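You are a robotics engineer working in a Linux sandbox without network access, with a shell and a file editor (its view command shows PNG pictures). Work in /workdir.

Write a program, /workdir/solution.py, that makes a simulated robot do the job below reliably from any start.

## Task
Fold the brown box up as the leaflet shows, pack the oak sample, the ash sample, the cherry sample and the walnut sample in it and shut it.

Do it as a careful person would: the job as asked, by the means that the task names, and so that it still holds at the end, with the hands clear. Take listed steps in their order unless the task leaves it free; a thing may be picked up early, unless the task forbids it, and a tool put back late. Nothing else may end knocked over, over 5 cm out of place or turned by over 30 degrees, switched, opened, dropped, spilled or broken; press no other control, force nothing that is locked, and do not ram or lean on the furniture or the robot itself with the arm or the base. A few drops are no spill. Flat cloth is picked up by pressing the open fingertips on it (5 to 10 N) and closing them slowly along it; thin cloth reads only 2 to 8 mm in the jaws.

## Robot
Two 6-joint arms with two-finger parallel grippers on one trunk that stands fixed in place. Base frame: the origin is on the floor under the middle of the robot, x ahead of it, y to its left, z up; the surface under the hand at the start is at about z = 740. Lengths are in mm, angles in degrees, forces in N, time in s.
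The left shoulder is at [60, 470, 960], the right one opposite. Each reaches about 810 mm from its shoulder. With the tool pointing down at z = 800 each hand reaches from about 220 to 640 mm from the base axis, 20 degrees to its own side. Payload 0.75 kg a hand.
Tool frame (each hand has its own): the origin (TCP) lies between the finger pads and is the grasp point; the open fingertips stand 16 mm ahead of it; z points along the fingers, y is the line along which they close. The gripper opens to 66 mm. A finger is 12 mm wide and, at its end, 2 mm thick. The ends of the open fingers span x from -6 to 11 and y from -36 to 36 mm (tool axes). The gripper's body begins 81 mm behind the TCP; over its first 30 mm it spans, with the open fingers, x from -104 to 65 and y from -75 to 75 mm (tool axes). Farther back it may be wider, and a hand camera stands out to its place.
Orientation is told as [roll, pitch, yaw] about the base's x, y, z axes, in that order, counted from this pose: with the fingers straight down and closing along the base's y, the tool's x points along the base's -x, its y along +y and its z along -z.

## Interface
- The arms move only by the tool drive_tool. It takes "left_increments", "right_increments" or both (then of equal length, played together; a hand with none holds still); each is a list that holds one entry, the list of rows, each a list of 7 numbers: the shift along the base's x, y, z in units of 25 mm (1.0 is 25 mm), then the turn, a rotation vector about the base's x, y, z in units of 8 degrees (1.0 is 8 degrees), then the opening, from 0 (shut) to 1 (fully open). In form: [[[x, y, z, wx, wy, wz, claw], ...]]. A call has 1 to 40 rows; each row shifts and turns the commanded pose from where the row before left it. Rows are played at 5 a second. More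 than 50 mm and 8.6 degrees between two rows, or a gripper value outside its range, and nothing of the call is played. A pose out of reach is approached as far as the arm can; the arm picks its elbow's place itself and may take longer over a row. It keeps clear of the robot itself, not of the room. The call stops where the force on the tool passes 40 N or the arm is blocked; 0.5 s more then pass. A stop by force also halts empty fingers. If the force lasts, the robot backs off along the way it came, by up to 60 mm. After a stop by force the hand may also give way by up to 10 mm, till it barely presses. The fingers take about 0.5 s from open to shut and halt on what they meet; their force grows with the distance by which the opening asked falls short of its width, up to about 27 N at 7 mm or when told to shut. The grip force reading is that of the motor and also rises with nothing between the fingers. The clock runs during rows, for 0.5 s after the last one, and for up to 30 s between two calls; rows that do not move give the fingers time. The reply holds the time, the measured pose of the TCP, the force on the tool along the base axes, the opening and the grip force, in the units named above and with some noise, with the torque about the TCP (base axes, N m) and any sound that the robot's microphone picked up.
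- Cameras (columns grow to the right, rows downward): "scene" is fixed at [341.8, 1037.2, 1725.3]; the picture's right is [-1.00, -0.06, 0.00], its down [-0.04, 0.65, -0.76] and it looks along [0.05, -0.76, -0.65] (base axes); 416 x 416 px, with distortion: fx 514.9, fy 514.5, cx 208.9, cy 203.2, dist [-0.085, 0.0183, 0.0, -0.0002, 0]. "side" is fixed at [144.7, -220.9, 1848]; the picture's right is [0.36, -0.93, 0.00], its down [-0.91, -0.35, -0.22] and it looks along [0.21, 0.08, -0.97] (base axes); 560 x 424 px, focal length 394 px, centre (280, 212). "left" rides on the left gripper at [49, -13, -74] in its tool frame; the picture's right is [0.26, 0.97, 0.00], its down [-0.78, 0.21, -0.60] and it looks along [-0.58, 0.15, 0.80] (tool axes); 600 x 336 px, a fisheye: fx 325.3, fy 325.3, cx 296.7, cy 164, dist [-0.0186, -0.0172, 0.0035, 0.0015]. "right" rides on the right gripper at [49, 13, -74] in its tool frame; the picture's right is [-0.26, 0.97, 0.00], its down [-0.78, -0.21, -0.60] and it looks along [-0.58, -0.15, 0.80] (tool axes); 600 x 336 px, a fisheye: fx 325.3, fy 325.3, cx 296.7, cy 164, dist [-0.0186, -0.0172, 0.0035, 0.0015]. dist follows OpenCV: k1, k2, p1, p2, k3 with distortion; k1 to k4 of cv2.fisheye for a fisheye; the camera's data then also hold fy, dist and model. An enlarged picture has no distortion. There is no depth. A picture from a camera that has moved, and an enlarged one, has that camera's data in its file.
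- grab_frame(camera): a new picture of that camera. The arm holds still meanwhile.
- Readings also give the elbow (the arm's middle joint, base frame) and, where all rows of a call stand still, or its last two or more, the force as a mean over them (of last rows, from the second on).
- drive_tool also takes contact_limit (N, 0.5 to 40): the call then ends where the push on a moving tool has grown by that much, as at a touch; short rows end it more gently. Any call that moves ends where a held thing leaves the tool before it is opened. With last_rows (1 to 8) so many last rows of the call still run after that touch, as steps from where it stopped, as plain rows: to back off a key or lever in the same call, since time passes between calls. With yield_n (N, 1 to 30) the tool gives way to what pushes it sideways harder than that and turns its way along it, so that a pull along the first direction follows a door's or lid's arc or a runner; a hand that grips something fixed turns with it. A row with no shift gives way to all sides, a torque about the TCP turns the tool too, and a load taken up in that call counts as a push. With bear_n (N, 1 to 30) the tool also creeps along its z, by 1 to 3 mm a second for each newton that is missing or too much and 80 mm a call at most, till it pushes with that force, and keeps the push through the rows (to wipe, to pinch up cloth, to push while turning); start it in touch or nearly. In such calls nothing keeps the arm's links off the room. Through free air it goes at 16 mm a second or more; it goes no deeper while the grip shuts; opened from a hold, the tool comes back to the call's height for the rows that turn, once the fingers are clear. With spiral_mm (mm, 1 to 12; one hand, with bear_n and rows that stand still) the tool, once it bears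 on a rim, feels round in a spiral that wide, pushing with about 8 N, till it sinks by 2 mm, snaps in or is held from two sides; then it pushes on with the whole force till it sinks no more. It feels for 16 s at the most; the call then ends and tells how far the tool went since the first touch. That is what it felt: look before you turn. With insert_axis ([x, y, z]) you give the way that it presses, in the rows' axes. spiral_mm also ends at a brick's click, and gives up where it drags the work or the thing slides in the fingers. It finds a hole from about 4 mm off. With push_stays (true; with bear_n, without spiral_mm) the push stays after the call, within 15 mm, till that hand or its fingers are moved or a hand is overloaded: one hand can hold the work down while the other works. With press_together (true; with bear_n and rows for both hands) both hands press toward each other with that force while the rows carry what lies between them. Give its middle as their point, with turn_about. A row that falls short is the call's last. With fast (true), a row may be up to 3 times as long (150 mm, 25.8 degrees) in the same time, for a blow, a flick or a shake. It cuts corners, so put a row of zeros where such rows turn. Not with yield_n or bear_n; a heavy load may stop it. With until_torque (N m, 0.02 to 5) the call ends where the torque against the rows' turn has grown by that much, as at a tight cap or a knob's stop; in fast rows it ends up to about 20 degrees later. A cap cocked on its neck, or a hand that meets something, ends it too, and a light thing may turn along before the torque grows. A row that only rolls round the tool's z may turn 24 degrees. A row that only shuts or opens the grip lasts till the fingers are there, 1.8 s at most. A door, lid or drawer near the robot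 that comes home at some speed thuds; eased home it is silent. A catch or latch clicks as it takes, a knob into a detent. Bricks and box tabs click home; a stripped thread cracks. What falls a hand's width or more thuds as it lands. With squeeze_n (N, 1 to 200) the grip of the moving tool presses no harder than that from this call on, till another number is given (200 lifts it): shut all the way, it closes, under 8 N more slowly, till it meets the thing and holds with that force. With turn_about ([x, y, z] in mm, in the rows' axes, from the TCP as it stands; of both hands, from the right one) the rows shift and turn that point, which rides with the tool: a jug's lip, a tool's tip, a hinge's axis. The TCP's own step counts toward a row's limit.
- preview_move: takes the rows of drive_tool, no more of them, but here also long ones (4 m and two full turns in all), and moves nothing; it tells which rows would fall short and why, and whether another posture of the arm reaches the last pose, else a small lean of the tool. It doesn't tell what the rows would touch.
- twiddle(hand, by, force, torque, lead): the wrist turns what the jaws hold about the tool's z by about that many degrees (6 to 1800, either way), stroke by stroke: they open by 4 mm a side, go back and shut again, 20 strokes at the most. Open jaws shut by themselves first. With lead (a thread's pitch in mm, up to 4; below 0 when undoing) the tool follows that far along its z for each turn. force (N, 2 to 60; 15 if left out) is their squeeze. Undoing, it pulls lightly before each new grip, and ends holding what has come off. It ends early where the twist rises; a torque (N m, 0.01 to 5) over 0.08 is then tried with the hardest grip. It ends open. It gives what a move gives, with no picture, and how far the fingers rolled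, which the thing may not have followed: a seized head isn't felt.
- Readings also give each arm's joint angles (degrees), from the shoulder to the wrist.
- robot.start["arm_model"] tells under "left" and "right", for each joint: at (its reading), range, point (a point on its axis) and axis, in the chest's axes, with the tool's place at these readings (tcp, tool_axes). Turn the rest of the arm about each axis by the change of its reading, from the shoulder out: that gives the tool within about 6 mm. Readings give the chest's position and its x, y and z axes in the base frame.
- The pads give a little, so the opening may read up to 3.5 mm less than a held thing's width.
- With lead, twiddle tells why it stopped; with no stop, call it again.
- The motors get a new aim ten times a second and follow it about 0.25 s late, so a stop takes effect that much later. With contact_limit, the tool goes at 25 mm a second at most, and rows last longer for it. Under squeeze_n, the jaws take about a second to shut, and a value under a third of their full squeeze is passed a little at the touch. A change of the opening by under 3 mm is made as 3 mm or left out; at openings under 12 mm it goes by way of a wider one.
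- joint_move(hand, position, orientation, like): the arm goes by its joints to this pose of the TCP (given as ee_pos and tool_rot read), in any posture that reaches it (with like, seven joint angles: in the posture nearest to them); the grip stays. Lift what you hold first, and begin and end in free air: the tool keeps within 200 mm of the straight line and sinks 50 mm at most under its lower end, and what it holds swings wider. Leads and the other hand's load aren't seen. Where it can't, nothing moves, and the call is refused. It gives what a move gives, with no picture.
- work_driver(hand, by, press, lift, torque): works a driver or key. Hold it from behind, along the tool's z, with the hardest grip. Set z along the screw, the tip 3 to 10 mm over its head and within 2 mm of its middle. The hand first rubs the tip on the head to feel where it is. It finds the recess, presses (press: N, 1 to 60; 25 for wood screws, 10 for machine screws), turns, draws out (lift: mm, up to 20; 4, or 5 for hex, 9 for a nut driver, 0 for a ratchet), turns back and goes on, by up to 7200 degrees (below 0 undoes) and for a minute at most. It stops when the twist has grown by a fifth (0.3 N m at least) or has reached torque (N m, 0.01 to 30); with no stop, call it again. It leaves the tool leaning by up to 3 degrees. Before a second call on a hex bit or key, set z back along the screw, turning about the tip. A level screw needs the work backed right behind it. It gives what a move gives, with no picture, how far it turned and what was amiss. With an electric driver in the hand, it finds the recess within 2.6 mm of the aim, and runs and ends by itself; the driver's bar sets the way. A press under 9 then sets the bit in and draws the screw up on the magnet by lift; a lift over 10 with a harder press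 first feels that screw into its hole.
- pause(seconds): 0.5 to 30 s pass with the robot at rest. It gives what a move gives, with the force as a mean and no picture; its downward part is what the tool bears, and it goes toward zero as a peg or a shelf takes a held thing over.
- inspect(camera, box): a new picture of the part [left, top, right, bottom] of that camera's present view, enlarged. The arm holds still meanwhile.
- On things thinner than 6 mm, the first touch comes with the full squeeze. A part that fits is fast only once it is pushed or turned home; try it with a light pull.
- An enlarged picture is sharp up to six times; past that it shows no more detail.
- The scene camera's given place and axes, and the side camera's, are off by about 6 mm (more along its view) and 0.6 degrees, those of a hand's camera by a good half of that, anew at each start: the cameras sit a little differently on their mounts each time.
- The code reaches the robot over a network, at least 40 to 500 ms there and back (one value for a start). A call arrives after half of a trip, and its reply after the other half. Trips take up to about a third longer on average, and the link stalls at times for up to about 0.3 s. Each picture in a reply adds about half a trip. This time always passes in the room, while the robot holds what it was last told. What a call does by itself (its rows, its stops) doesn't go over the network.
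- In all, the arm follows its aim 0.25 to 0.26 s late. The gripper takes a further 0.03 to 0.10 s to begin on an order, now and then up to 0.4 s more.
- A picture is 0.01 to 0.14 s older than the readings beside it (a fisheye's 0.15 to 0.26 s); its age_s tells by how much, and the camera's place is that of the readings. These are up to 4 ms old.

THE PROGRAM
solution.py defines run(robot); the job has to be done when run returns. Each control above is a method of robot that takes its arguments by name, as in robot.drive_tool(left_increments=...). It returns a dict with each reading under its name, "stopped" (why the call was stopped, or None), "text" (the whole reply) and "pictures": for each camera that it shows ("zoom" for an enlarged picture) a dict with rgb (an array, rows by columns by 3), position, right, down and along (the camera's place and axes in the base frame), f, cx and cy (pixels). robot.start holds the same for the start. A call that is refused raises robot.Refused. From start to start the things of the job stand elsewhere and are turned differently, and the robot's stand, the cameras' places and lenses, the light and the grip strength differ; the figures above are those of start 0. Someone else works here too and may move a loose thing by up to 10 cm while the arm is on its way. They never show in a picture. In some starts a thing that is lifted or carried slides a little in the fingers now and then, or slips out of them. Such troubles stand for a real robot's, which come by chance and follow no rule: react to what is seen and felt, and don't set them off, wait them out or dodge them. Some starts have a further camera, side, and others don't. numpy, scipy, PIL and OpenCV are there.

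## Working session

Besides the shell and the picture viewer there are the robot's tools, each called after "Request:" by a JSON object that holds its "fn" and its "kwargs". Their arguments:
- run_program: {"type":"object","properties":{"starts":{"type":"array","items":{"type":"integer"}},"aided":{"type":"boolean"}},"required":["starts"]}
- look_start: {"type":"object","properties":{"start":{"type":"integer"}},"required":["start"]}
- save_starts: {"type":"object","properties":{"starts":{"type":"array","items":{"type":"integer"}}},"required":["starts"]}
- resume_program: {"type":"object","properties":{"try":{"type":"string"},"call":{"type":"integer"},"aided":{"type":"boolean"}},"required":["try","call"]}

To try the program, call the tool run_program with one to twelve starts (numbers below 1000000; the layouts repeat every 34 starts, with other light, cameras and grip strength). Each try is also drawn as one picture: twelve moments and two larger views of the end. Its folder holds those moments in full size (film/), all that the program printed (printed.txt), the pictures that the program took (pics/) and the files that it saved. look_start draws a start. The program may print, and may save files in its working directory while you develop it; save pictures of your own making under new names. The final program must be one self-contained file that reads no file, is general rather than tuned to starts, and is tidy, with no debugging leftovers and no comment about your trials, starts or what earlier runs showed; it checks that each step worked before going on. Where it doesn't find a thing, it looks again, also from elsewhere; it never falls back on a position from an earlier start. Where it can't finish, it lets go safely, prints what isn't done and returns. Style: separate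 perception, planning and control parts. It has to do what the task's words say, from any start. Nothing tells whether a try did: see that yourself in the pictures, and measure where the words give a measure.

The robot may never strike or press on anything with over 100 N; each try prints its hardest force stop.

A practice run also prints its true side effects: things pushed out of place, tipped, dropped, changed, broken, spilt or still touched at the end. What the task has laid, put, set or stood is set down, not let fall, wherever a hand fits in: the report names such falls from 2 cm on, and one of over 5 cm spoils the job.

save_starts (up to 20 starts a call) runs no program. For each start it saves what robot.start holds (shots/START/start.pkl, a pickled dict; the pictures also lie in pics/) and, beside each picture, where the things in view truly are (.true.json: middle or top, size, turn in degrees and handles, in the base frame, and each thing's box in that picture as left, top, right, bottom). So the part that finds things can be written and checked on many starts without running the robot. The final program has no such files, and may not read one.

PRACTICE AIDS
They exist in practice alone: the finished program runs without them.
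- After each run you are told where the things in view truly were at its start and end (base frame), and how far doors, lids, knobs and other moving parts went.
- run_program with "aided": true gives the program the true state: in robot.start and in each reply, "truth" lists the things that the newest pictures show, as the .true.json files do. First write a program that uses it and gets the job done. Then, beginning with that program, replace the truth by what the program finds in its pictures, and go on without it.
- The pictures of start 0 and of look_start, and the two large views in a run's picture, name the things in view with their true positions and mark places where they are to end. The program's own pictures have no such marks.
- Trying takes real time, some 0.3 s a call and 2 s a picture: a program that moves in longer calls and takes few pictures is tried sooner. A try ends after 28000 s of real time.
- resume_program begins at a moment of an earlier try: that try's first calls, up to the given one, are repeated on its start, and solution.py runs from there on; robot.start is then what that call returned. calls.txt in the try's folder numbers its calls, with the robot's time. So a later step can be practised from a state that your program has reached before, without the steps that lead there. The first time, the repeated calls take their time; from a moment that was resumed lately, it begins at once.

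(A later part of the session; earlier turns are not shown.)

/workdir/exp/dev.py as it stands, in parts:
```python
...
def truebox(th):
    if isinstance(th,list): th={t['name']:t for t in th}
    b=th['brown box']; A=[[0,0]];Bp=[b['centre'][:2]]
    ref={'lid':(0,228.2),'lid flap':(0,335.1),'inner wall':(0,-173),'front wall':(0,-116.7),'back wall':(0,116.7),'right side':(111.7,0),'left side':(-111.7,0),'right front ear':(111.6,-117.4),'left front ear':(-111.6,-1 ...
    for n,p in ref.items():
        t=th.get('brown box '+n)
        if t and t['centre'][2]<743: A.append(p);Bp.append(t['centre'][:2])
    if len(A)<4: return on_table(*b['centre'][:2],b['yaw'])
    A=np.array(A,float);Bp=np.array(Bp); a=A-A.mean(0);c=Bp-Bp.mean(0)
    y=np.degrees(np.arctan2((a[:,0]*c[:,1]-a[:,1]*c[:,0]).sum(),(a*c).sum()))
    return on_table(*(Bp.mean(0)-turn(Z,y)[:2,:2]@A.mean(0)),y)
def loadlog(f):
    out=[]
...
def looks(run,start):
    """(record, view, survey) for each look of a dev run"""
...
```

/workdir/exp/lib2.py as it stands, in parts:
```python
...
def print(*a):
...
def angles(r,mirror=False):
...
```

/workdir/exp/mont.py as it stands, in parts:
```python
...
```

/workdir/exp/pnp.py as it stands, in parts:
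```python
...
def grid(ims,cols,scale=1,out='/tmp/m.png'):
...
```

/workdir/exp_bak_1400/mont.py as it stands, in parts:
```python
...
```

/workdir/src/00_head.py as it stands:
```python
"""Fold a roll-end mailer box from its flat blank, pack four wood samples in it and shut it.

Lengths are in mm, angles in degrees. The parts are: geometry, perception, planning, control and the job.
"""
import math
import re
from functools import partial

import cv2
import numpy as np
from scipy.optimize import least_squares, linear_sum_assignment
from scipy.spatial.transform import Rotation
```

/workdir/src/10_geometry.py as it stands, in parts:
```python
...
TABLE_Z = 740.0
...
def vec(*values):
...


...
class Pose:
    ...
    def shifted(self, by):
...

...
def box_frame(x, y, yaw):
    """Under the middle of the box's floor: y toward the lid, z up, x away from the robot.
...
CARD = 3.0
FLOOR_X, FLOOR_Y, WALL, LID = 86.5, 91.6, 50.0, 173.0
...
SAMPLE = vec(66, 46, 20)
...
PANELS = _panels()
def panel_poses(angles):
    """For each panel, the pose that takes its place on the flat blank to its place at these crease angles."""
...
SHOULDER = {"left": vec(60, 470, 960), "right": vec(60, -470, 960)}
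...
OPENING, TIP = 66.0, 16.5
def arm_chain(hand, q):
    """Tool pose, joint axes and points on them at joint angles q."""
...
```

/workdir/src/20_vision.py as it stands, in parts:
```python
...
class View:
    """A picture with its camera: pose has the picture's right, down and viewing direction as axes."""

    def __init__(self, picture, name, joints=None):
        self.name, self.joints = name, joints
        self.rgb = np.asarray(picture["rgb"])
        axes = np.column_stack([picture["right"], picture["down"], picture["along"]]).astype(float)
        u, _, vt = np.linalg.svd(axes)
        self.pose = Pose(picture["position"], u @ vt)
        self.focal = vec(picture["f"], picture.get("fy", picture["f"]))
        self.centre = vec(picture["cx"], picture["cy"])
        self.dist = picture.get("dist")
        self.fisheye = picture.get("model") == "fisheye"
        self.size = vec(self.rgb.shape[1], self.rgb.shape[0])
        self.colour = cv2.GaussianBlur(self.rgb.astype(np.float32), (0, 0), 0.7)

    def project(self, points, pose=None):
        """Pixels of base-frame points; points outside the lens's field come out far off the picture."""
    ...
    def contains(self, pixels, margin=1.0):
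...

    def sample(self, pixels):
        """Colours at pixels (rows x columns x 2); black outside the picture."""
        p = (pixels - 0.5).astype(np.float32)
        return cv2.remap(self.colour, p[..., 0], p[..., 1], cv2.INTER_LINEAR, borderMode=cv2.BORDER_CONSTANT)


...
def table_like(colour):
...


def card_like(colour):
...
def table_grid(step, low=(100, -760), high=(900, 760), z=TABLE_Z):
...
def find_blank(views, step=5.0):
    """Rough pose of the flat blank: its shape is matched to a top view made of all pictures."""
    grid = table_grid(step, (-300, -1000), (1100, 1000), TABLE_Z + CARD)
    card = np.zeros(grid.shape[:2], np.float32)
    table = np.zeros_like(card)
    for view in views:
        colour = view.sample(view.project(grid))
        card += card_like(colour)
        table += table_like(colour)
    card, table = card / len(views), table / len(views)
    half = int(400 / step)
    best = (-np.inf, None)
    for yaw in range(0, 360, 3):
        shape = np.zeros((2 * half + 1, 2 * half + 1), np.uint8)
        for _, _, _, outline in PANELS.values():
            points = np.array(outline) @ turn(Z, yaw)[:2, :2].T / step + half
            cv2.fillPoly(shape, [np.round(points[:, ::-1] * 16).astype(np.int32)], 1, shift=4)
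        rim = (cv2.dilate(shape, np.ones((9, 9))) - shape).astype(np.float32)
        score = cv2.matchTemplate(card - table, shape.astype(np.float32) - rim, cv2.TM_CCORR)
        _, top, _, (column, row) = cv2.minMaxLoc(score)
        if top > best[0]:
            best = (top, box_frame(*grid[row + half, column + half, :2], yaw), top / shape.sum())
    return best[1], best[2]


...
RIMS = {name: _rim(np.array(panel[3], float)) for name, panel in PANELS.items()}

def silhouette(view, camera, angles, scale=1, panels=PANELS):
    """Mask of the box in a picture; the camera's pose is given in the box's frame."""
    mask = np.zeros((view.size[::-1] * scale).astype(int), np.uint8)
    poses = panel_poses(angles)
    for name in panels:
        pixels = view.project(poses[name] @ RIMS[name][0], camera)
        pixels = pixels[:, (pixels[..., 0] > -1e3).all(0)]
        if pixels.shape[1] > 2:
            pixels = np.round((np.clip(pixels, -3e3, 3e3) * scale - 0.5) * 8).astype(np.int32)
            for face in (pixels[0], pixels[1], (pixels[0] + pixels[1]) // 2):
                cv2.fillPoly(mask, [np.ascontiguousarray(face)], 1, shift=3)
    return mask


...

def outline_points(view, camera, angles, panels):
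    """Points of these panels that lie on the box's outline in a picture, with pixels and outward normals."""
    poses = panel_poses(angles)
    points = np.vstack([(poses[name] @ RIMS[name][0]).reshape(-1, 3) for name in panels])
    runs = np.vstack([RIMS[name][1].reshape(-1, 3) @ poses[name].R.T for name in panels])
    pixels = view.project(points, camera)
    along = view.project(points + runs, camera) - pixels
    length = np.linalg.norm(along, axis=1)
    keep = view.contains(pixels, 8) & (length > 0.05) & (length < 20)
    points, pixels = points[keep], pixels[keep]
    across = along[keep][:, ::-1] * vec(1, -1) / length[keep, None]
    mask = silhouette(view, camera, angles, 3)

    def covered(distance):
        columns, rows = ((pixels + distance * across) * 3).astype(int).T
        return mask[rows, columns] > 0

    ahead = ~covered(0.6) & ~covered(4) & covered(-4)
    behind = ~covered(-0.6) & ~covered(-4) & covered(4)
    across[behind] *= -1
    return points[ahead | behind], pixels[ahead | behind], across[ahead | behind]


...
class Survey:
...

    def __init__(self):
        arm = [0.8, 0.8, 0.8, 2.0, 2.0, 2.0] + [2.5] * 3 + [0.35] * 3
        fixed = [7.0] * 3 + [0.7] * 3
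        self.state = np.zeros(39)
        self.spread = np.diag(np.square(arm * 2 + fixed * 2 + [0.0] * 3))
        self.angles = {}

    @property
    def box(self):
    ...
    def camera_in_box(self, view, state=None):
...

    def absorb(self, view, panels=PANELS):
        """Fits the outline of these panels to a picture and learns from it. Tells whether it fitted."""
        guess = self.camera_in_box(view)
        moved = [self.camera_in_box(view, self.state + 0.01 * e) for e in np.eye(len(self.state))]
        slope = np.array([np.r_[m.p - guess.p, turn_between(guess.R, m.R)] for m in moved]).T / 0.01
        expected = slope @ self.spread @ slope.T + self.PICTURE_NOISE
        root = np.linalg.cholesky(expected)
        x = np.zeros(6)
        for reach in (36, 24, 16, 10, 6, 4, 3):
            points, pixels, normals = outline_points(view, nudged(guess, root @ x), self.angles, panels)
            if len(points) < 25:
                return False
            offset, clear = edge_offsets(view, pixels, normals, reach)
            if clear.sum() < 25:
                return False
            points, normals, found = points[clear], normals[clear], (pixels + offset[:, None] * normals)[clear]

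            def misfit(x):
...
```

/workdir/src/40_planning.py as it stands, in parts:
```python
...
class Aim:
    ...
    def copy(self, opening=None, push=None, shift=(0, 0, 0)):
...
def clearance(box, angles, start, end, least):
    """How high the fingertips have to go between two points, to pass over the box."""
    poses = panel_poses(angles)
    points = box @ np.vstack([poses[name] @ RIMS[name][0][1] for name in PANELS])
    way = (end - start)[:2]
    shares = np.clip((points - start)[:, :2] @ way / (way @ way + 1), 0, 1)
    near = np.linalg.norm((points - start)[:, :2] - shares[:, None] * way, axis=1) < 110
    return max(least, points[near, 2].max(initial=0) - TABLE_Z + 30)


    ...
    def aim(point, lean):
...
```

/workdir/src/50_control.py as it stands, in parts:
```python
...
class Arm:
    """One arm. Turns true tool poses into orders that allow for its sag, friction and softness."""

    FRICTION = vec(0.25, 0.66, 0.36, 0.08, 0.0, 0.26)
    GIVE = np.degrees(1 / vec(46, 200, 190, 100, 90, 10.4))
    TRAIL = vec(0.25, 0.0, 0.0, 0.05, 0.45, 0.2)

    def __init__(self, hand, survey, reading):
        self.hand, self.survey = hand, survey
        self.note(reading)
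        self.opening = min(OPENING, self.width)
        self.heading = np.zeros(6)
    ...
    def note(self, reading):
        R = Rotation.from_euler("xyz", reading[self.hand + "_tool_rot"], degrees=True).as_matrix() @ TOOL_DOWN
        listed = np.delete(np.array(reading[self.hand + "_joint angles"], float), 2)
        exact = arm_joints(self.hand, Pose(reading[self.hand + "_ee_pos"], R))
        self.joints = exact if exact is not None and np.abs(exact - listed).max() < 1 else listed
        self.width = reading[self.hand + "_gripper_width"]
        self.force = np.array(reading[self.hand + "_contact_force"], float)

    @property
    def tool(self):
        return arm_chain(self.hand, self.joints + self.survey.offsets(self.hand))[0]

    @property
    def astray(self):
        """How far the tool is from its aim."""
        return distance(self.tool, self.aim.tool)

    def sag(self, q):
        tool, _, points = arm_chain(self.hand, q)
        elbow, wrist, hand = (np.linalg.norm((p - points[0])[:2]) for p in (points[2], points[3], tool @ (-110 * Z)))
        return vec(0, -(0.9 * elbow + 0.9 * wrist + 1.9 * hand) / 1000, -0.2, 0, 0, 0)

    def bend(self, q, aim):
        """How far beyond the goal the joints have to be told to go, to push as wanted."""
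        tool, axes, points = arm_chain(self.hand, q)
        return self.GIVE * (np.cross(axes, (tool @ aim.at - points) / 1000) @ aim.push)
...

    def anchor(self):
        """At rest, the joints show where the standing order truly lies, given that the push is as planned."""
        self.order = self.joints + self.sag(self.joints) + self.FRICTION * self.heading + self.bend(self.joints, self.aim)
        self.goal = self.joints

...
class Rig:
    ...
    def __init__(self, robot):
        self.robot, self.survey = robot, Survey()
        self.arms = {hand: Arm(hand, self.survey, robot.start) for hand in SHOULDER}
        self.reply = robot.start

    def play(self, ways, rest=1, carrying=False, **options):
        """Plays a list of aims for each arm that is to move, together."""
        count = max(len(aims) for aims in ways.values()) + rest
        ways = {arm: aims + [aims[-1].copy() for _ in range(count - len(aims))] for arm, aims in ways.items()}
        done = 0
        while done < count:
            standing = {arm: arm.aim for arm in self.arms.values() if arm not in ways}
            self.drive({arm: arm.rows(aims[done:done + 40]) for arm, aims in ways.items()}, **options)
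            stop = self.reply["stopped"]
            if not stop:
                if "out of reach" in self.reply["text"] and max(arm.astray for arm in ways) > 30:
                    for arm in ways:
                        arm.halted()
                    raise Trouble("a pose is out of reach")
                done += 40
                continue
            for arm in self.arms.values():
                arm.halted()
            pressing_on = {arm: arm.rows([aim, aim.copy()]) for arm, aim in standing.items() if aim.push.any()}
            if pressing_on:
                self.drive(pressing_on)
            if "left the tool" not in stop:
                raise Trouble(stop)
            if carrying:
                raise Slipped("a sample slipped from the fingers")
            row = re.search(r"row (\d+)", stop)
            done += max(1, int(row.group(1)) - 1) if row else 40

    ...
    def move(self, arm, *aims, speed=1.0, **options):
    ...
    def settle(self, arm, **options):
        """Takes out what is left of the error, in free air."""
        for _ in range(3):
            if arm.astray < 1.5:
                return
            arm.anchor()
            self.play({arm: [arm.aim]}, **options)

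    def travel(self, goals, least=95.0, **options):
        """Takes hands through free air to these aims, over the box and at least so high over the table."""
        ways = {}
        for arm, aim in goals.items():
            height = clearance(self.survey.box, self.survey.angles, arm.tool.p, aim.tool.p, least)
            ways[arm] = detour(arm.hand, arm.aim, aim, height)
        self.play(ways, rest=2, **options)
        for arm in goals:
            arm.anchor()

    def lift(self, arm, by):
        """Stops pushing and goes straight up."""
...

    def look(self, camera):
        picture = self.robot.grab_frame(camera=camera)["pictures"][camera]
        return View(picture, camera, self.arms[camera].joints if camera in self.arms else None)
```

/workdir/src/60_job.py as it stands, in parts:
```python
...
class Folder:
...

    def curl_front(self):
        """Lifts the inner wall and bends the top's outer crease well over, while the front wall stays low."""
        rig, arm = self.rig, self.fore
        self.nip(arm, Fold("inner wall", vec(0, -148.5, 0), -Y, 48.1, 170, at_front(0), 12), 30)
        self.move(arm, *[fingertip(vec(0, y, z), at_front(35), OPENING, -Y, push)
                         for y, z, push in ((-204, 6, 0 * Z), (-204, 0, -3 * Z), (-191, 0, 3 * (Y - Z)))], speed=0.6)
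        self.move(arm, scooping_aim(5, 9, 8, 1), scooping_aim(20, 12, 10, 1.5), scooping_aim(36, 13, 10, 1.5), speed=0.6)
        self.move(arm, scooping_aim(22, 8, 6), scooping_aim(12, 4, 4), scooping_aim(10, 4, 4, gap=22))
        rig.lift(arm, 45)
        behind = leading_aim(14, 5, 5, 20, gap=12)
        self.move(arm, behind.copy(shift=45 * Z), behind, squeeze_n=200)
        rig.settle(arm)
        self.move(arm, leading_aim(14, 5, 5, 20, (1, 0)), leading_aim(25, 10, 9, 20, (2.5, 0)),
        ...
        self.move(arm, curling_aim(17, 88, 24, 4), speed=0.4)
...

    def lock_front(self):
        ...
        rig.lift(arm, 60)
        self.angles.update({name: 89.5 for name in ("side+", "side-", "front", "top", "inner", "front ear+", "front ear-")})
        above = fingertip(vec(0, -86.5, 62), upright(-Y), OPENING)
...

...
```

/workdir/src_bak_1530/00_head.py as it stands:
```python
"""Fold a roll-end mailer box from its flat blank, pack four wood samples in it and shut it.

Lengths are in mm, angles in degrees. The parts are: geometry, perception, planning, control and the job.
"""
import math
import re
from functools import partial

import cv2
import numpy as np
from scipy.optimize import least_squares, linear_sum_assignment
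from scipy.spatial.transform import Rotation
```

```bash
cd /workdir && cat > exp/moved.py <<'E'
exec(open('/workdir/exp/dev.py').read())
for d in sorted(d for r in sys.argv[1:] for d in glob.glob(f'/workdir/runs/{int(r):03d}_*')):
    last={}
    for a,r,s in loadlog(d+'/log.pkl'):
        tips=[np.array(r[h+'_ee_pos']) for h in ('left','right')]
        for t in r.get('truth',[]):
            if t['name']=='brown box' or t['name'].endswith('sample') and 'goal' not in t['name']:
                c=np.array(t['centre'],float); n=t['name']
                if n in last:
                    c0,tips0=last[n]; lim=330 if n=='brown box' else 70
                    near=min(np.linalg.norm(p-c0) for p in tips0+tips); low=min(p[2] for p in tips0+tips)
                    if np.linalg.norm(c-c0)>12 and (near>lim or low>790): print(d[-11:],r['clock'],n,c0,c,round(near))
                last[n]=(c,tips)
E
python3 exp/moved.py 53 56 | head -40
```

```text
/053_start1 57.6 oak sample [497. 268. 778.] [412. 395. 781.] 18
/053_start1 99.8 walnut sample [ 503. -272.  780.] [ 518. -330.  779.] 15
/053_start1 689.5 oak sample [415. 393. 782.] [431. 142. 943.] 15
/053_start1 694.7 oak sample [431. 142. 943.] [430. -30. 780.] 16
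/053_start1 729.0 ash sample [ 443. -441.  780.] [ 431. -109.  824.] 15
/053_start1 730.9 ash sample [ 431. -109.  824.] [ 428. -110.  779.] 15
/053_start1 764.6 cherry sample [522. 385. 779.] [368. 141. 941.] 15
/053_start1 769.8 cherry sample [368. 141. 941.] [370. -30. 778.] 16
/053_start1 802.1 walnut sample [ 512. -331.  778.] [ 366. -109.  820.] 15
/053_start1 804.0 walnut sample [ 366. -109.  820.] [ 369. -112.  779.] 16
053_start17 58.9 ash sample [ 422. -375.  781.] [ 487. -353.  781.] 16
053_start17 95.9 cherry sample [295. 273. 781.] [397. 369. 781.] 14
/053_start2 61.6 oak sample [393. 304. 780.] [407. 365. 780.] 13
/053_start2 111.8 ash sample [ 289. -508.  782.] [ 414. -527.  782.] 16
/053_start2 141.1 cherry sample [532. 171. 779.] [520. 322. 778.] 16
/053_start2 809.3 oak sample [409. 368. 780.] [430. 128. 942.] 15
/053_start2 814.9 oak sample [430. 128. 942.] [423. -42. 782.] 15
/053_start2 860.1 ash sample [ 410. -527.  780.] [ 423. -125.  823.] 18
/053_start2 862.3 ash sample [ 423. -125.  823.] [ 426. -124.  784.] 20
/053_start2 901.1 cherry sample [519. 319. 777.] [367. 132. 942.] 18
/053_start2 906.7 cherry sample [367. 132. 942.] [371. -40. 792.] 18
053_start27 55.2 oak sample [492. 321. 779.] [514. 343. 781.] 20
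053_start32 40.9 oak sample [307. 247. 782.] [410. 391. 779.] 15
053_start32 595.0 oak sample [413. 393. 780.] [426. 104. 827.] 13
053_start32 596.7 oak sample [426. 104. 827.] [434. 107. 783.] 11
053_start32 630.0 ash sample [ 485. -466.  780.] [ 441. -143.  945.] 12
053_start32 635.2 ash sample [ 441. -143.  945.] [434.  26. 781.] 14
053_start32 667.7 cherry sample [496. 326. 779.] [368. 101. 823.] 16
053_start32 669.4 cherry sample [368. 101. 823.] [368. 101. 782.] 13
053_start32 706.5 walnut sample [ 315. -477.  782.] [ 383. -179.  945.] 12
053_start32 708.1 walnut sample [ 383. -179.  945.] [ 376. -151.  943.] 12
053_start32 713.3 walnut sample [ 376. -151.  943.] [373.  22. 784.] 12
/053_start4 45.5 oak sample [434. 377. 779.] [454. 396. 780.] 12
/053_start5 54.2 ash sample [ 481. -383.  781.] [ 490. -395.  780.] 16
/053_start5 83.4 cherry sample [329. 257. 782.] [412. 469. 779.] 11
/053_start5 731.3 oak sample [421. 151. 944.] [429. -20. 785.] 10
/053_start5 770.2 ash sample [ 491. -395.  781.] [431. -99. 826.] 16
/053_start5 772.4 ash sample [431. -99. 826.] [431. -99. 780.] 17
/053_start5 811.2 cherry sample [411. 469. 781.] [359. 148. 944.] 12
/053_start5 816.8 cherry sample [359. 148. 944.] [365. -21. 784.] 11
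```

```bash
cd /workdir && python3 exp/moved.py 53 56 | awk '$NF>45' | head; cat > exp/ang.py <<'E'
exec(open('/workdir/exp/dev.py').read())
NAMES={'side+':'right side','side-':'left side','front ear+':'right front ear','front ear-':'left front ear','back ear+':'right back ear','back ear-':'left back ear','wing+':'right lid wing','wing-':'left lid wing','flap':'lid flap','front':'front wall','top':'wall top','inner':'inner wall','back':'back wall','lid':'lid'}
def true_angles(l,s):
    mirror=np.linalg.det(s.box.R)<0; out={}
    for k,n in NAMES.items():
        if mirror: n=n.replace('right','@').replace('left','right').replace('@','left')
        for t in l['truth'] or []:
            if t['name']=='brown box '+n: out[k]=t['now']
    return out
E
python3 - <<'E'
exec(open('/workdir/exp/ang.py').read())
for l,v,s in looks(53,1):
    if 'explore' in l['tag'] or 'sample' in l['tag'] or 'blank' in l['tag']: continue
    print(l['png'][-14:],l['tag'],l['name'],s.camera_in_box(v).p)
E
```

```text
/113_right.png see_box<nip right [130.5  -4.7 134.3]
/129_right.png fold_up<raise_sides right [ 80.3  -6.4 177.5]
/131_right.png see_box<nip right [-107.1   -6.2  128.1]
/147_right.png fold_up<raise_sides right [-61.3  -5.6 179.5]
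/150_right.png see_box<fold_ear right [  85.6 -211.3  134.9]
/155_right.png fold_ear<fold_front_ears right [  15.5 -183.2  148.5]
/157_right.png see_box<fold_ear right [-114.5 -180.2  154.4]
/162_right.png fold_ear<fold_front_ears right [ -34.8 -174.4  160.5]
/173_right.png see_box<nip right [ -53.9 -163.8  127. ]
/221_right.png lock_front right [ -13.6 -135.1  199.3]
s/230_left.png see_box<nip left [123.8 197.  129.3]
s/240_left.png see_box<nip left [122.2 194.2 129.3]
s/256_left.png fold_up<crease_lid left [ 65.  196.9 172.1]
s/258_left.png see_box<nip left [-99.3 197.2 125.9]
s/273_left.png fold_up<crease_lid left [-44.  193.9 173.8]
s/276_left.png see_box<nip left [-51.3 329.5 128.4]
s/290_left.png fold_up<crease_lid left [-44.6 304.  158.8]
s/300_left.png see_box<fold_ear left [ 89.4 216.  134.5]
s/305_left.png fold_ear<fold_back_ears left [ 17.1 183.1 146.4]
s/307_left.png see_box<fold_ear left [-115.4  180.4  154.2]
s/311_left.png fold_ear<fold_back_ears left [-35.7 170.3 156. ]
s/323_left.png see_box<raise_back left [-46.3 381.4 161.5]
s/330_left.png raise_back left [-46.6 295.9 261.4]
/340_right.png see_box<raise_back right [ -12.2 -133.   223.5]
s/361_left.png stow<pack left [ 20.7 280.9 281.8]
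/380_right.png stow<pack right [ 20.  -96.1 161.2]
s/401_left.png stow<pack left [-40.9 280.  277.9]
/422_right.png stow<pack right [-43.  -96.  160.6]
/426_right.png see_box<shut right [ -12.6 -129.3  223.4]
/457_right.png see_box<shut right [ -12.2 -133.4  221.8]
```

```bash
cd /workdir/runs/053_start1/pics && python3 /workdir/exp/mont.py 3 0.7 129_right.png 147_right.png 155_right.png 162_right.png 221_right.png 256_left.png 273_left.png 290_left.png 305_left.png 311_left.png 330_left.png 340_right.png 361_left.png 422_right.png 457_right.png
```

```text
(no output)
```

View /tmp/m.png

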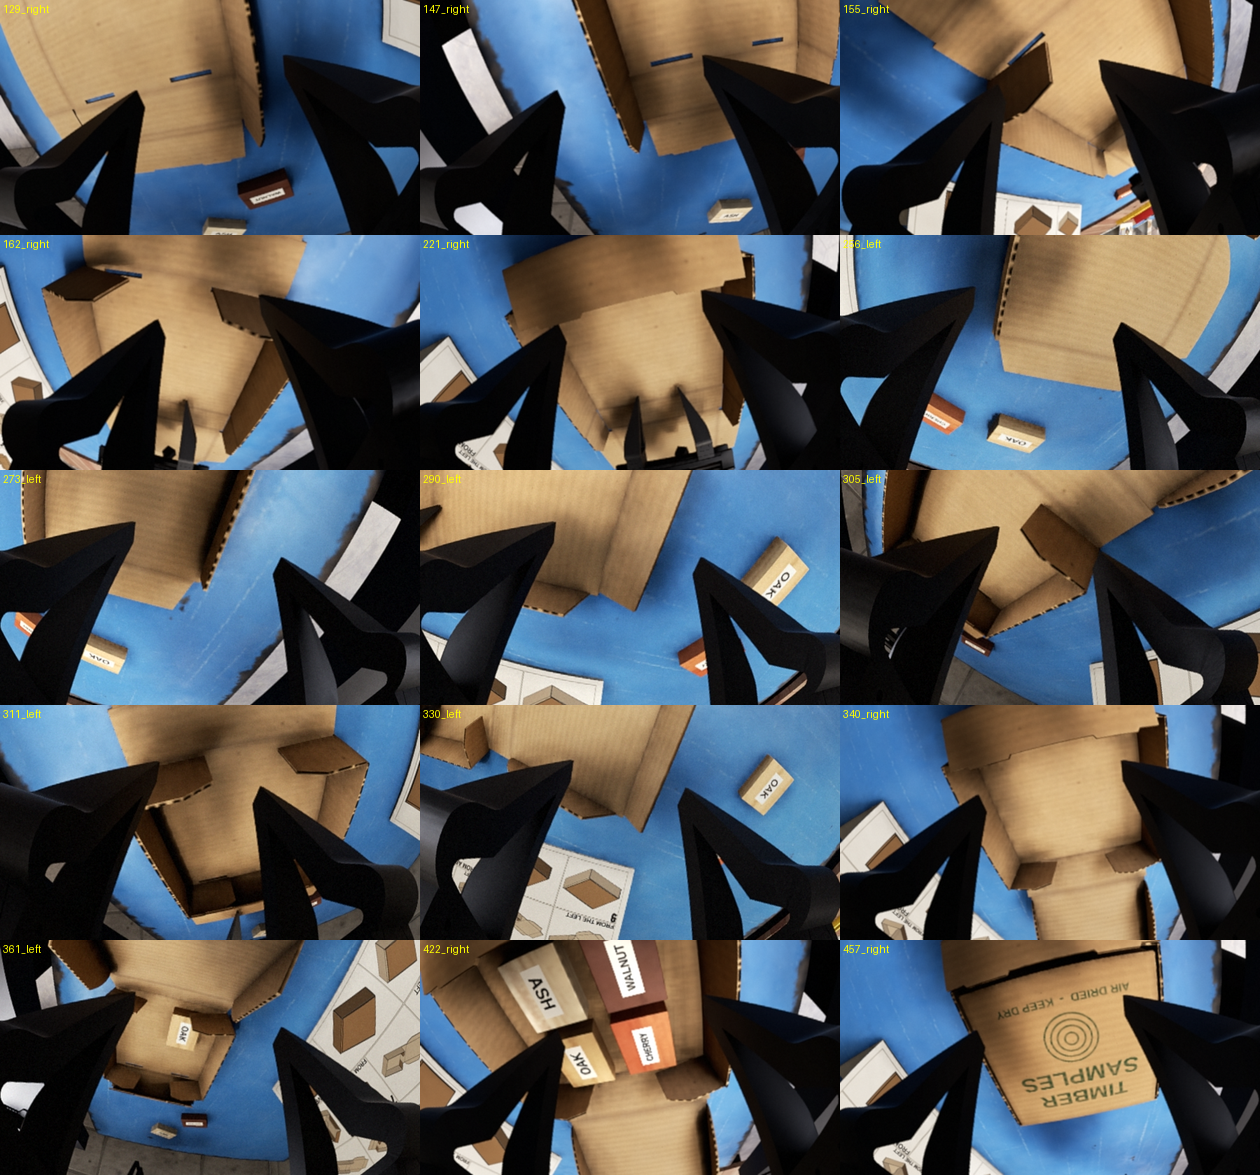

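```bash
cd /workdir && cat > exp/ang1.py <<'E'
exec(open('/workdir/exp/ang.py').read())
def family(name):
    return [n for n in PANELS if n==name or PANELS[n][0]==name or (PANELS[n][0] and PANELS[PANELS[n][0]][0]==name)]
def sil_cost(s,view,name,cands):
    cam=s.camera_in_box(view); fam=family(name)
    rest=silhouette(view,cam,s.angles,1,[n for n in PANELS if n not in fam])>0
    ev=(card_like(view.colour).astype(np.float32)-table_like(view.colour))*~cv2.dilate(np.uint8(rest),np.ones((5,5))).astype(bool)
    return np.array([ev[silhouette(view,cam,{**s.angles,name:a},1,fam)>0].sum() for a in cands])
def edge_score(s,view,name,cands):
    cam=s.camera_in_box(view); out=[]
    pts=RIMS[name][0].mean(0); runs=RIMS[name][1][0]
    crease=vec(*PANELS[name][1],CARD/2); far=np.linalg.norm(np.cross(pts-crease,PANELS[name][2]),axis=1)
    keep=(far>18)&runs.any(1); pts,runs=pts[keep],runs[keep]
    for a in cands:
        P=panel_poses({**s.angles,name:a})[name]
        px=view.project(P@pts,cam); al=view.project(P@(pts+runs),cam)-px; n=al[:,::-1]*vec(1,-1)/(np.linalg.norm(al,axis=1,keepdims=True)+1e-6)
        c=view.sample(px[:,None]+np.array([-6,-3,0,3,6.])[None,:,None]*n[:,None])
        ok=(c.max(2).min(1)>22)&view.contains(px,7)
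        l=np.log(c+10); d=np.abs(np.diff(l,axis=1)).max(2).sum(1)
        out.append(np.minimum(d,0.8)[ok].sum()/(ok.sum()+6))
    return np.array(out)
ORDER={'fold_up<raise_sides':['side+','side-'],'fold_ear<fold_front_ears':['front ear+','front ear-'],'fold_up<crease_lid':['wing+','wing-','flap'],'fold_ear<fold_back_ears':['back ear+','back ear-'],'raise_back':['back'],'lock_front':['front'],'curl_front':['top']}
res={}
for run,st in [(53,x) for x in (1,2,3,4,5,6,7,17,32)]+[(56,x) for x in (8,10,12,13,16,18,27)]:
    cnt={}
    for l,v,s in looks(run,st):
        if l['tag'] in ORDER:
            i=cnt[l['tag']]=cnt.get(l['tag'],-1)+1; name=ORDER[l['tag']][i]; T=true_angles(l,s)
            if name=='front': s.angles.update(top=T.get('top',89),inner=T.get('inner',89))
            cands=np.arange(-10,131,3.) if name not in('back','front') else np.arange(0,92,3.)
            a=sil_cost(s,v,name,cands); e=edge_score(s,v,name,cands)
            good=cands[a>=a.max()-100]
            res.setdefault(name,[]).append(f"{T.get(name,np.nan):.0f}:{good.min():.0f}-{good.max():.0f}/{cands[e.argmax()]:.0f}")
for n,r in res.items(): print(n,' '.join(r))
E
timeout 550 python3 exp/ang1.py
```

```text
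Traceback (most recent call last):
  File "/workdir/exp/ang1.py", line 31, in <module>
    a=sil_cost(s,v,name,cands); e=edge_score(s,v,name,cands)
                                  ~~~~~~~~~~^^^^^^^^^^^^^^^^
  File "/workdir/exp/ang1.py", line 17, in edge_score
    c=view.sample(px[:,None]+np.array([-6,-3,0,3,6.])[None,:,None]*n[:,None])
  File "/workdir/src/20_vision.py", line 50, in sample
    return cv2.remap(self.colour, p[..., 0], p[..., 1], cv2.INTER_LINEAR, borderMode=cv2.BORDER_CONSTANT)
           ~~~~~~~~~^^^^^^^^^^^^^^^^^^^^^^^^^^^^^^^^^^^^^^^^^^^^^^^^^^^^^^^^^^^^^^^^^^^^^^^^^^^^^^^^^^^^^
cv2.error: OpenCV(4.12.0) /io/opencv/modules/imgproc/src/imgwarp.cpp:1703: error: (-215:Assertion failed) !_map1.empty() in function 'remap'
```

```bash
cd /workdir && sed -i 's/keep=(far>18)&runs.any(1)/keep=(far>min(18,far.max()*0.4))\&runs.any(1)/' exp/ang1.py && timeout 550 python3 exp/ang1.py
```

```text
side+ 76:80-83/71 77:80-80/71 78:77-77/68 78:83-83/74 78:80-80/71 79:77-77/68 79:80-80/71 78:77-77/65 78:80-80/68 86:86-89/92 87:83-89/77 86:89-128/80 86:83-86/77 92:98-128/80 86:92-128/80 86:83-89/92
side- 77:83-83/80 79:86-86/104 76:86-86/83 77:83-83/80 78:86-86/104 77:83-83/80 78:86-86/80 78:83-83/104 78:83-83/101 85:92-95/89 86:92-95/95 85:92-92/92 85:92-92/89 86:89-92/92 85:95-95/95 85:89-89/89
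front ear+ 86:41-128/86 86:44-128/92 84:44-128/86 86:44-128/86 86:41-128/86 84:44-128/86 85:41-128/89 86:41-128/83 88:44-128/86 86:35-128/86 86:35-128/86 84:35-128/83 86:38-128/83 78:11-17/83 87:38-128/86 86:38-128/86
front ear- 82:35-128/83 79:38-128/77 83:32-128/89 79:35-128/83 81:35-128/83 78:32-128/80 80:32-128/83 80:29-128/77 80:35-128/83 83:26-128/86 81:23-128/83 81:23-128/80 80:26-128/80 80:23-128/80 80:26-128/80 80:23-128/83
front 52:54-54/54 52:30-33/15 49:48-48/48 52:54-54/54 89:90-90/60 50:48-57/42 89:90-90/90 49:54-54/54 50:45-54/54 50:54-54/54 51:51-51/54
wing+ 100:95-128/101 101:98-128/98 101:98-128/101 100:95-128/104
wing- 91:104-128/107 95:104-128/104 94:104-128/107 92:104-128/107
flap 46:50-50/50 46:47-50/47 46:50-50/44 44:47-47/47
back ear+ 96:32-128/95 89:32-128/83 90:35-128/83 90:35-128/101
back ear- 91:26-128/89 90:20-128/89 90:23-128/86 89:23-128/83
back nan:18-18/63 nan:18-18/60 nan:18-18/60 nan:15-15/60
top 57:71-128/-7 61:59-128/107 63:68-128/125 57:68-74/53 58:68-128/29 60:68-128/77 63:65-128/53
```

```bash
cd /workdir && grep -h "see .* False" runs/053_*/out.txt runs/056_*/out.txt | cut -c1-60 | sort | uniq -c | sort -rn | head -20; grep -h "see .* True" runs/053_*/out.txt runs/056_*/out.txt | wc -l; python3 - <<'E'
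exec(open('exp/dev.py').read())
np.set_printoptions(precision=2)
for d in sorted(glob.glob('runs/056_*')):
    A=loadlog(d+'/anchors.pkl')
    for hand in ('left','right'):
        a=[x for x in A if x['hand']==hand]; D=[];H=[]
        for p,q in zip(a,a[1:]):
            if p['by']!='halted' and q['by']!='halted' and not p['push'].any() and not q['push'].any():
                D.append(q['after']-q['before']); H.append(q['heading']-p['heading'])
        if len(D)<12: continue
        D=np.array(D);H=np.array(H); k=(D*H).sum(0)/(H*H).sum(0)
        print(d[-8:],hand[0],len(D),'f',Arm.FRICTION-k,'rms',D.std(0),'res',(D-H*k).std(0))
E
```

```text
      1   see right False [176.  228.    0.7   1.7] [401.  -69.3   2
      1   see right False [173.  225.    0.7   1.9] [404.  -69.9   0
      1   see right False [ 70.  155.    0.8   2.1] [392.3 -88.   -1
      1   see right False [ 67.  159.    0.7   2.2] [405.6 -72.    2
      1   see right False [ 67.  156.    0.8   1.8] [405.6 -72.    2
      1   see right False [ 66.  160.    1.1   2.2] [405.  -73.2   0
      1   see right False [ 59.  155.    0.9   2.2] [405.  -73.2   0
      1   see left False [169.  236.    0.8   1.6] [404.   56.8 174.
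      1   see left False [ 95.  127.    0.6   2.1] [405.6 -72.    2.
      1   see left False [ 90.  125.    0.6   2.7] [392.3 -88.   -1.
      1   see left False [ 81.  127.    0.6   1.5] [405.  -73.2   0.
      1   see left False [ 71.  149.    0.9   1.7] [399.6  72.2 182.
      1   see left False [ 70.  153.    0.9   2.3] [399.6  72.2 182.
435
_start10 l 22 f [ 0.24  0.62  0.36 -0.02  0.    0.1 ] rms [0.14 0.32 0.22 0.25 0.19 0.34] res [0.14 0.32 0.22 0.2  0.19 0.25]
_start10 r 20 f [ 0.16  0.56  0.26  0.13 -0.01  0.13] rms [0.21 0.24 0.54 0.25 0.29 0.38] res [0.17 0.2  0.52 0.25 0.29 0.35]
_start11 l 15 f [ 0.23  0.66  0.26  0.02 -0.08 -0.01] rms [0.12 0.16 0.25 0.16 0.26 0.49] res [0.11 0.16 0.19 0.14 0.21 0.33]
_start11 r 18 f [ 0.15  0.68  0.17  0.05 -0.04  0.21] rms [0.19 0.2  0.44 0.19 0.32 0.29] res [0.13 0.2  0.35 0.19 0.31 0.28]
_start12 l 15 f [0.17 0.64 0.29 0.12 0.02 0.26] rms [0.18 0.2  0.38 0.69 0.34 0.64] res [0.13 0.2  0.37 0.69 0.34 0.64]
_start12 r 26 f [0.22 0.64 0.33 0.12 0.06 0.2 ] rms [0.22 0.26 0.48 0.28 0.36 0.33] res [0.21 0.26 0.48 0.28 0.35 0.32]
_start13 l 26 f [0.22 0.63 0.53 0.01 0.04 0.1 ] rms [0.15 0.34 0.53 0.2  0.28 0.42] res [0.15 0.33 0.46 0.19 0.27 0.37]
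_start13 r 35 f [ 0.15  0.67  0.34  0.11 -0.06  0.12] rms [0.2  0.29 0.45 0.18 0.45 0.36] res [0.15 0.29 0.45 0.17 0.44 0.32]
_start16 l 22 f [ 0.2   0.66  0.38  0.07 -0.06  0.09] rms [0.18 0.16 0.25 0.28 0.33 0.4 ] res [0.17 0.16 0.24 0.28 0.31 0.31]
_start16 r 36 f [ 0.21  0.67  0.43  0.11 -0.01  0.07] rms [0.21 0.19 0.32 0.19 0.34 0.36] res [0.21 0.19 0.31 0.19 0.34 0.27]
_start18 l 18 f [ 0.11  0.61  0.37  0.07 -0.1   0.21] rms [0.26 0.22 0.36 0.25 0.33 0.24] res [0.2  0.21 0.36 0.25 0.31 0.24]
_start18 r 12 f [ 0.16  0.62  0.48 -0.    0.05  0.25] rms [0.2  0.18 0.46 0.29 0.41 0.27] res [0.14 0.17 0.43 0.26 0.4  0.27]
_start27 l 26 f [ 0.15  0.58  0.39  0.02 -0.    0.08] rms [0.22 0.19 0.3  0.28 0.25 0.42] res [0.18 0.17 0.29 0.27 0.25 0.31]
_start27 r 20 f [ 0.29  0.66  0.33  0.12 -0.    0.1 ] rms [0.23 0.26 0.34 0.22 0.3  0.36] res [0.22 0.26 0.34 0.22 0.3  0.29]
6_start8 l 15 f [ 0.2   0.59  0.4   0.04 -0.01  0.1 ] rms [0.12 0.14 0.18 0.14 0.29 0.38] res [0.11 0.1  0.17 0.13 0.29 0.31]
6_start8 r 19 f [ 0.07  0.63  0.13  0.01 -0.04  0.21] rms [0.23 0.16 0.51 0.19 0.32 0.25] res [0.12 0.16 0.43 0.17 0.32 0.25]
```

```bash
cd /workdir && python3 - <<'E'
exec(open('exp/dev.py').read())
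np.set_printoptions(precision=2)
rows=[]
for d in sorted(glob.glob('runs/056_*')):
    L=loadlog(d+'/log.pkl')
    for hand in ('left','right'):
        prev=None
        for i,(a,r,s) in enumerate(L):
            x=a[hand]
            if not x['moved']: continue
            if prev is not None and not x['push'].any() and not prev['push'].any() and np.abs(x['goal']-prev['goal']).max()<1e-6 and np.abs(x['heading']-prev['heading']).max()>0.5:
                t=arm_chain(hand,x['joints'])[0]
                rows.append(np.r_[np.linalg.norm((t.p-SHOULDER[hand])[:2]),x['joints'],prev['heading'],x['heading'],prev['goal']-prev['joints'],x['goal']-x['joints']])
            prev=x
R=np.array(rows); print(R.shape)
reach,q,h0,h1,e0,e1=R[:,0],R[:,1:7],R[:,7:13],R[:,13:19],R[:,19:25],R[:,25:31]
for j in range(6):
    rev=(h0[:,j]*h1[:,j]<-0.8); same=(h0[:,j]*h1[:,j]>0.8)&(np.abs(e0[:,j])>0.1)
    out=f'j{j} '
    for name,m in (('rev',rev),('same',same)):
        for lo,hi in ((0,480),(480,560),(560,700)):
            k=m&(reach>lo)&(reach<=hi)
            if k.sum()>2: v=(e1[k,j]*h1[k,j]); out+=f'{name}{lo}: n{k.sum()} {v.mean():.2f}±{v.std():.2f} (e0 {np.abs(e0[k,j]).mean():.2f}) '
    print(out)
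E
```

```text
(91, 31)
j0 rev0: n7 -0.07±0.16 (e0 0.31) same0: n8 0.04±0.10 (e0 0.19) 
j1 same0: n11 -0.13±0.10 (e0 0.20) same480: n4 -0.16±0.07 (e0 0.16) same560: n4 0.14±0.26 (e0 0.29) 
j2 rev0: n8 -0.11±0.18 (e0 0.48) rev480: n3 -0.17±0.26 (e0 0.58) rev560: n11 -0.28±0.50 (e0 0.71) same0: n7 -0.00±0.15 (e0 0.31) same480: n3 0.01±0.15 (e0 0.14) same560: n3 0.05±0.38 (e0 0.57) 
j3 rev0: n6 0.07±0.27 (e0 0.43) rev480: n4 -0.37±0.15 (e0 0.48) rev560: n3 0.01±0.25 (e0 0.73) same0: n15 -0.17±0.21 (e0 0.33) 
j4 rev0: n9 -0.20±0.28 (e0 0.64) rev480: n4 -0.20±0.14 (e0 0.47) rev560: n4 -0.08±0.34 (e0 0.66) same0: n12 -0.04±0.25 (e0 0.23) same560: n8 -0.09±0.34 (e0 0.41) 
j5 rev0: n13 -0.12±0.35 (e0 0.49) rev480: n9 -0.36±0.25 (e0 0.50) rev560: n8 -0.15±0.28 (e0 0.51) same0: n14 -0.21±0.34 (e0 0.33) 
```

```bash
cd /workdir
cp -r src src_bak_1600 && python3 - <<'E'
p='src/20_vision.py'; s=open(p).read()
s=s.replace('''        self.colour = cv2.GaussianBlur(self.rgb.astype(np.float32), (0, 0), 0.7)
''','''        self.colour = cv2.GaussianBlur(self.rgb.astype(np.float32), (0, 0), 0.7)
        self.card = card_like(self.colour).astype(np.float32) - table_like(self.colour)
''')
s=s.replace('''    def sample(self, pixels):
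        """Colours at pixels (rows x columns x 2); black outside the picture."""
        p = (pixels - 0.5).astype(np.float32)
        return cv2.remap(self.colour, p[..., 0], p[..., 1], cv2.INTER_LINEAR, borderMode=cv2.BORDER_CONSTANT)
''','''    def sample(self, pixels, layer=None):
        """The colours, or another layer's values, at pixels (rows x columns x 2); zero outside the picture."""
        p = (pixels - 0.5).astype(np.float32)
        return cv2.remap(self.colour if layer is None else layer, p[..., 0], p[..., 1], cv2.INTER_LINEAR)
''')
s=s.replace('''    """A picture with its camera: pose has the picture's right, down and viewing direction as axes."""
''','''    """A picture with its camera: pose has the picture's right, down and viewing direction as axes.

    The layer card is 1 where card shows, -1 where the table does, and 0 elsewhere.
    """
''')
a=s.index('    card = np.zeros(grid.shape[:2], np.float32)'); b=s.index('    half = int(400 / step)')
s=s[:a]+'''    card = sum(view.sample(view.project(grid), view.card) for view in views)
'''+s[b:]
s=s.replace("cv2.matchTemplate(card - table,","cv2.matchTemplate(card,").replace('''yaw), top / shape.sum())
    return best[1], best[2]''','''yaw))
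    return best[1]''')
s=s.replace('''def silhouette(view, camera, angles, scale=1, panels=PANELS):''','''def silhouette(view, camera, angles, scale=1):''').replace('''    for name in panels:
        pixels = view.project(poses[name] @ RIMS[name][0], camera)''','''    for name in PANELS:
        pixels = view.project(poses[name] @ RIMS[name][0], camera)''')
s=s.replace('''def outline_points(view, camera, angles, panels):
    """Points of these panels that lie on the box's outline in a picture, with pixels and outward normals."""''','''def outline_points(view, camera, angles):
    """Points of the box that lie on its outline in a picture, with pixels and outward normals."""''').replace("for name in panels])","for name in PANELS])")
s=s.replace('''    def __init__(self):
        arm = [0.8,''','''    def __init__(self):
        self.angles = {}
        self.forget()

    def forget(self):
        arm = [0.8,''').replace('''[0.0] * 3))
        self.angles = {}
''','''[0.0] * 3))
''')
s=s.replace('''    def absorb(self, view, panels=PANELS):
        """Fits the outline of these panels to a picture''','''    def absorb(self, view):
        """Fits the box's outline to a picture''').replace("self.angles, panels)","self.angles)")
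s+='''
    def missing(self, view):
        """The share of the box, as far as a picture should show it, in whose place there is table."""
        mask = cv2.erode(silhouette(view, self.camera_in_box(view), self.angles), np.ones((5, 5)))
        seen = view.card[mask > 0]
        return (seen < 0).sum() / (np.abs(seen).sum() + 300)

    def seek(self, views):
        """The pose near the last one in which the box, folded as it is, covers the most card and the least table."""
        poses = panel_poses(self.angles)
        points = np.vstack([poses[name] @ (0.8 * rim[1, ::6] + 0.2 * rim[1].mean(0)) for name, (rim, _) in RIMS.items()])
        shifts = table_grid(10, (-120, -120), (121, 121), 0).reshape(-1, 1, 3)
        frames = [box_frame(*self.box.p[:2], self.box.yaw + spin) for spin in range(-32, 33, 4)]
        scores = np.array([sum(view.sample(view.project(frame @ points + shifts, self.camera(view)), view.card).sum(1)
                               for view in views) for frame in frames])
        frame, shift = np.unravel_index(scores.argmax(), scores.shape)
        return frames[frame].shifted(shifts[shift, 0])

    def fitting(self, views, shapes):
        """Those of these sets of crease angles with which the box's outline fits the pictures."""
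        scores = np.array([sum(view.card[silhouette(view, self.camera_in_box(view), {**self.angles, **shape}) > 0].sum()
                               for view in views) for shape in shapes])
        return [shape for shape, score in zip(shapes, scores) if score > scores.max() - 100]

    def crease_angle(self, view, name, top=112):
        """The highest angle of a crease that fits the box's outline in a picture."""
        return self.fitting([view], [{name: angle} for angle in range(0, top + 1, 4)])[-1][name]

    def ear_angle(self, view, name):
        """An ear is seen against card: this is the angle at which its rim lies on the strongest edges."""
        camera, points, runs = self.camera_in_box(view), RIMS[name][0].mean(0), RIMS[name][1][0]
        free = (np.abs(points[:, 1]) > FLOOR_Y + 15) & runs.any(1)

        def strength(angle):
            pose = panel_poses({**self.angles, name: angle})[name]
            pixels = view.project(pose @ points[free], camera)
            along = view.project(pose @ (points + runs)[free], camera) - pixels
            across = along[:, ::-1] * vec(1, -1) / (np.linalg.norm(along, axis=1, keepdims=True) + 1e-6)
            colour = view.sample(pixels[:, None] + np.arange(-6, 7, 3)[:, None] * across[:, None])
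            steps = np.abs(np.diff(np.log(colour + 10), axis=1)).max(2).sum(1)
            lit = colour.max(2).min(1) > 22
            return np.minimum(steps[lit], 0.8).sum() / (lit.sum() + 6)

        return max(range(-30, 124, 3), key=strength)
'''
open(p,'w').write(s)

p='src/50_control.py'; s=open(p).read()
s=s.replace("FRICTION = vec(0.25, 0.66, 0.36, 0.08, 0.0, 0.26)","FRICTION = vec(0.2, 0.64, 0.34, 0.07, 0.0, 0.15)")
s=s.replace('''    def anchor(self):
        """At rest, the joints show where the standing order truly lies, given that the push is as planned."""
        self.order = self.joints + self.sag(self.joints) + self.FRICTION * self.heading + self.bend(self.joints, self.aim)
''','''    def anchor(self, trust=1.0):
        """At rest, the joints show where the standing order truly lies, given that the push is as planned."""
        shown = self.joints + self.sag(self.joints) + self.FRICTION * self.heading + self.bend(self.joints, self.aim)
        self.order = self.order + trust * (shown - self.order)
''')
s=s.replace('''            if arm.astray < 1.5:
                return
            arm.anchor()''','''            if arm.astray < 2:
                return
            arm.anchor(0.75)''')
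s=s.replace('''    def sag(self, q):''','''    @property
    def pushing(self):
        return self.aim.push.any()

    @property
    def loaded(self):
        """Whether the jaws are shut on something as wide as a sample."""
        return self.opening == 0 and abs(self.width + 1.5 - SAMPLE[1]) < 5

    def sag(self, q):''')
s=s.replace('''        self.reply = robot.start

''','''        self.reply, self.clicks = robot.start, 0

''')
s=s.replace('''        for arm in self.arms.values():
            arm.note(self.reply)
''','''        self.clicks += sum(line.count("click") for line in self.reply["text"].splitlines() if "heard" in line)
        for arm in self.arms.values():
            arm.note(self.reply)
''')
s=s.replace('''        for arm, aim in goals.items():
            height =''','''        for arm, aim in goals.items():
            if arm.pushing:
                self.lift(arm, 30)
            height =''')
s=s.replace('''    def look(self, camera):''','''    def let_go(self):
        """Sets down what a hand still carries, and takes both hands up, off the work."""
        for arm in self.arms.values():
            if arm.loaded:
                with suppress(Trouble):
                    self.move(arm, arm.aim.copy(shift=(TABLE_Z + 22 - arm.tool.p[2]) * Z), contact_limit=10)
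            with suppress(Trouble):
                self.move(arm, arm.aim.copy(opening=max(arm.opening, min(arm.width + 14, OPENING)), push=(0, 0, 0)), squeeze_n=200)
                self.lift(arm, max(TABLE_Z + 110 - arm.tool.p[2], 10))

    def look(self, camera):''')
open(p,'w').write(s)
p='src/00_head.py'; s=open(p).read()
s=s.replace("from functools import partial","from contextlib import suppress\nfrom functools import partial")
open(p,'w').write(s)
E
grep -n "heard" runs/056_start8/out.txt | head -3; python3 - <<'E'
exec(open('/workdir/exp/dev.py').read())
for a,r,s in loadlog('/workdir/runs/056_start8/log.pkl'):
    if 'heard' in r['text']: print(list(r.keys())); print([l for l in r['text'].splitlines() if 'heard' in l], r.get('heard')); break
E
```

```text
147:368 lock_front R[-1 -90 10] e[-1 -2 -4] F[-4 -5 23] w9 iw=99 fw=90 wt=81 lfe=90 rfe=90 lbe=-11 rbe=-12 ls=89 rs=89 B(-1,-0,-0) heard: click, click 
['stopped', 'text', 'clock', 'left_ee_pos', 'left_tool_rot', 'left_contact_force', 'left_mean force', 'left_moment', 'left_gripper_width', 'left_gripper_force', 'left_joint angles', 'left_elbow', 'right_ee_pos', 'right_tool_rot', 'right_contact_force', 'right_mean force', 'right_moment', 'right_gripper_width', 'right_gripper_force', 'right_joint angles', 'right_elbow', "right joints allow a turn about the tool's z of", 'chest position', 'chest axes', 'heard', 'truth']
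['heard: click, click'] click, click
```

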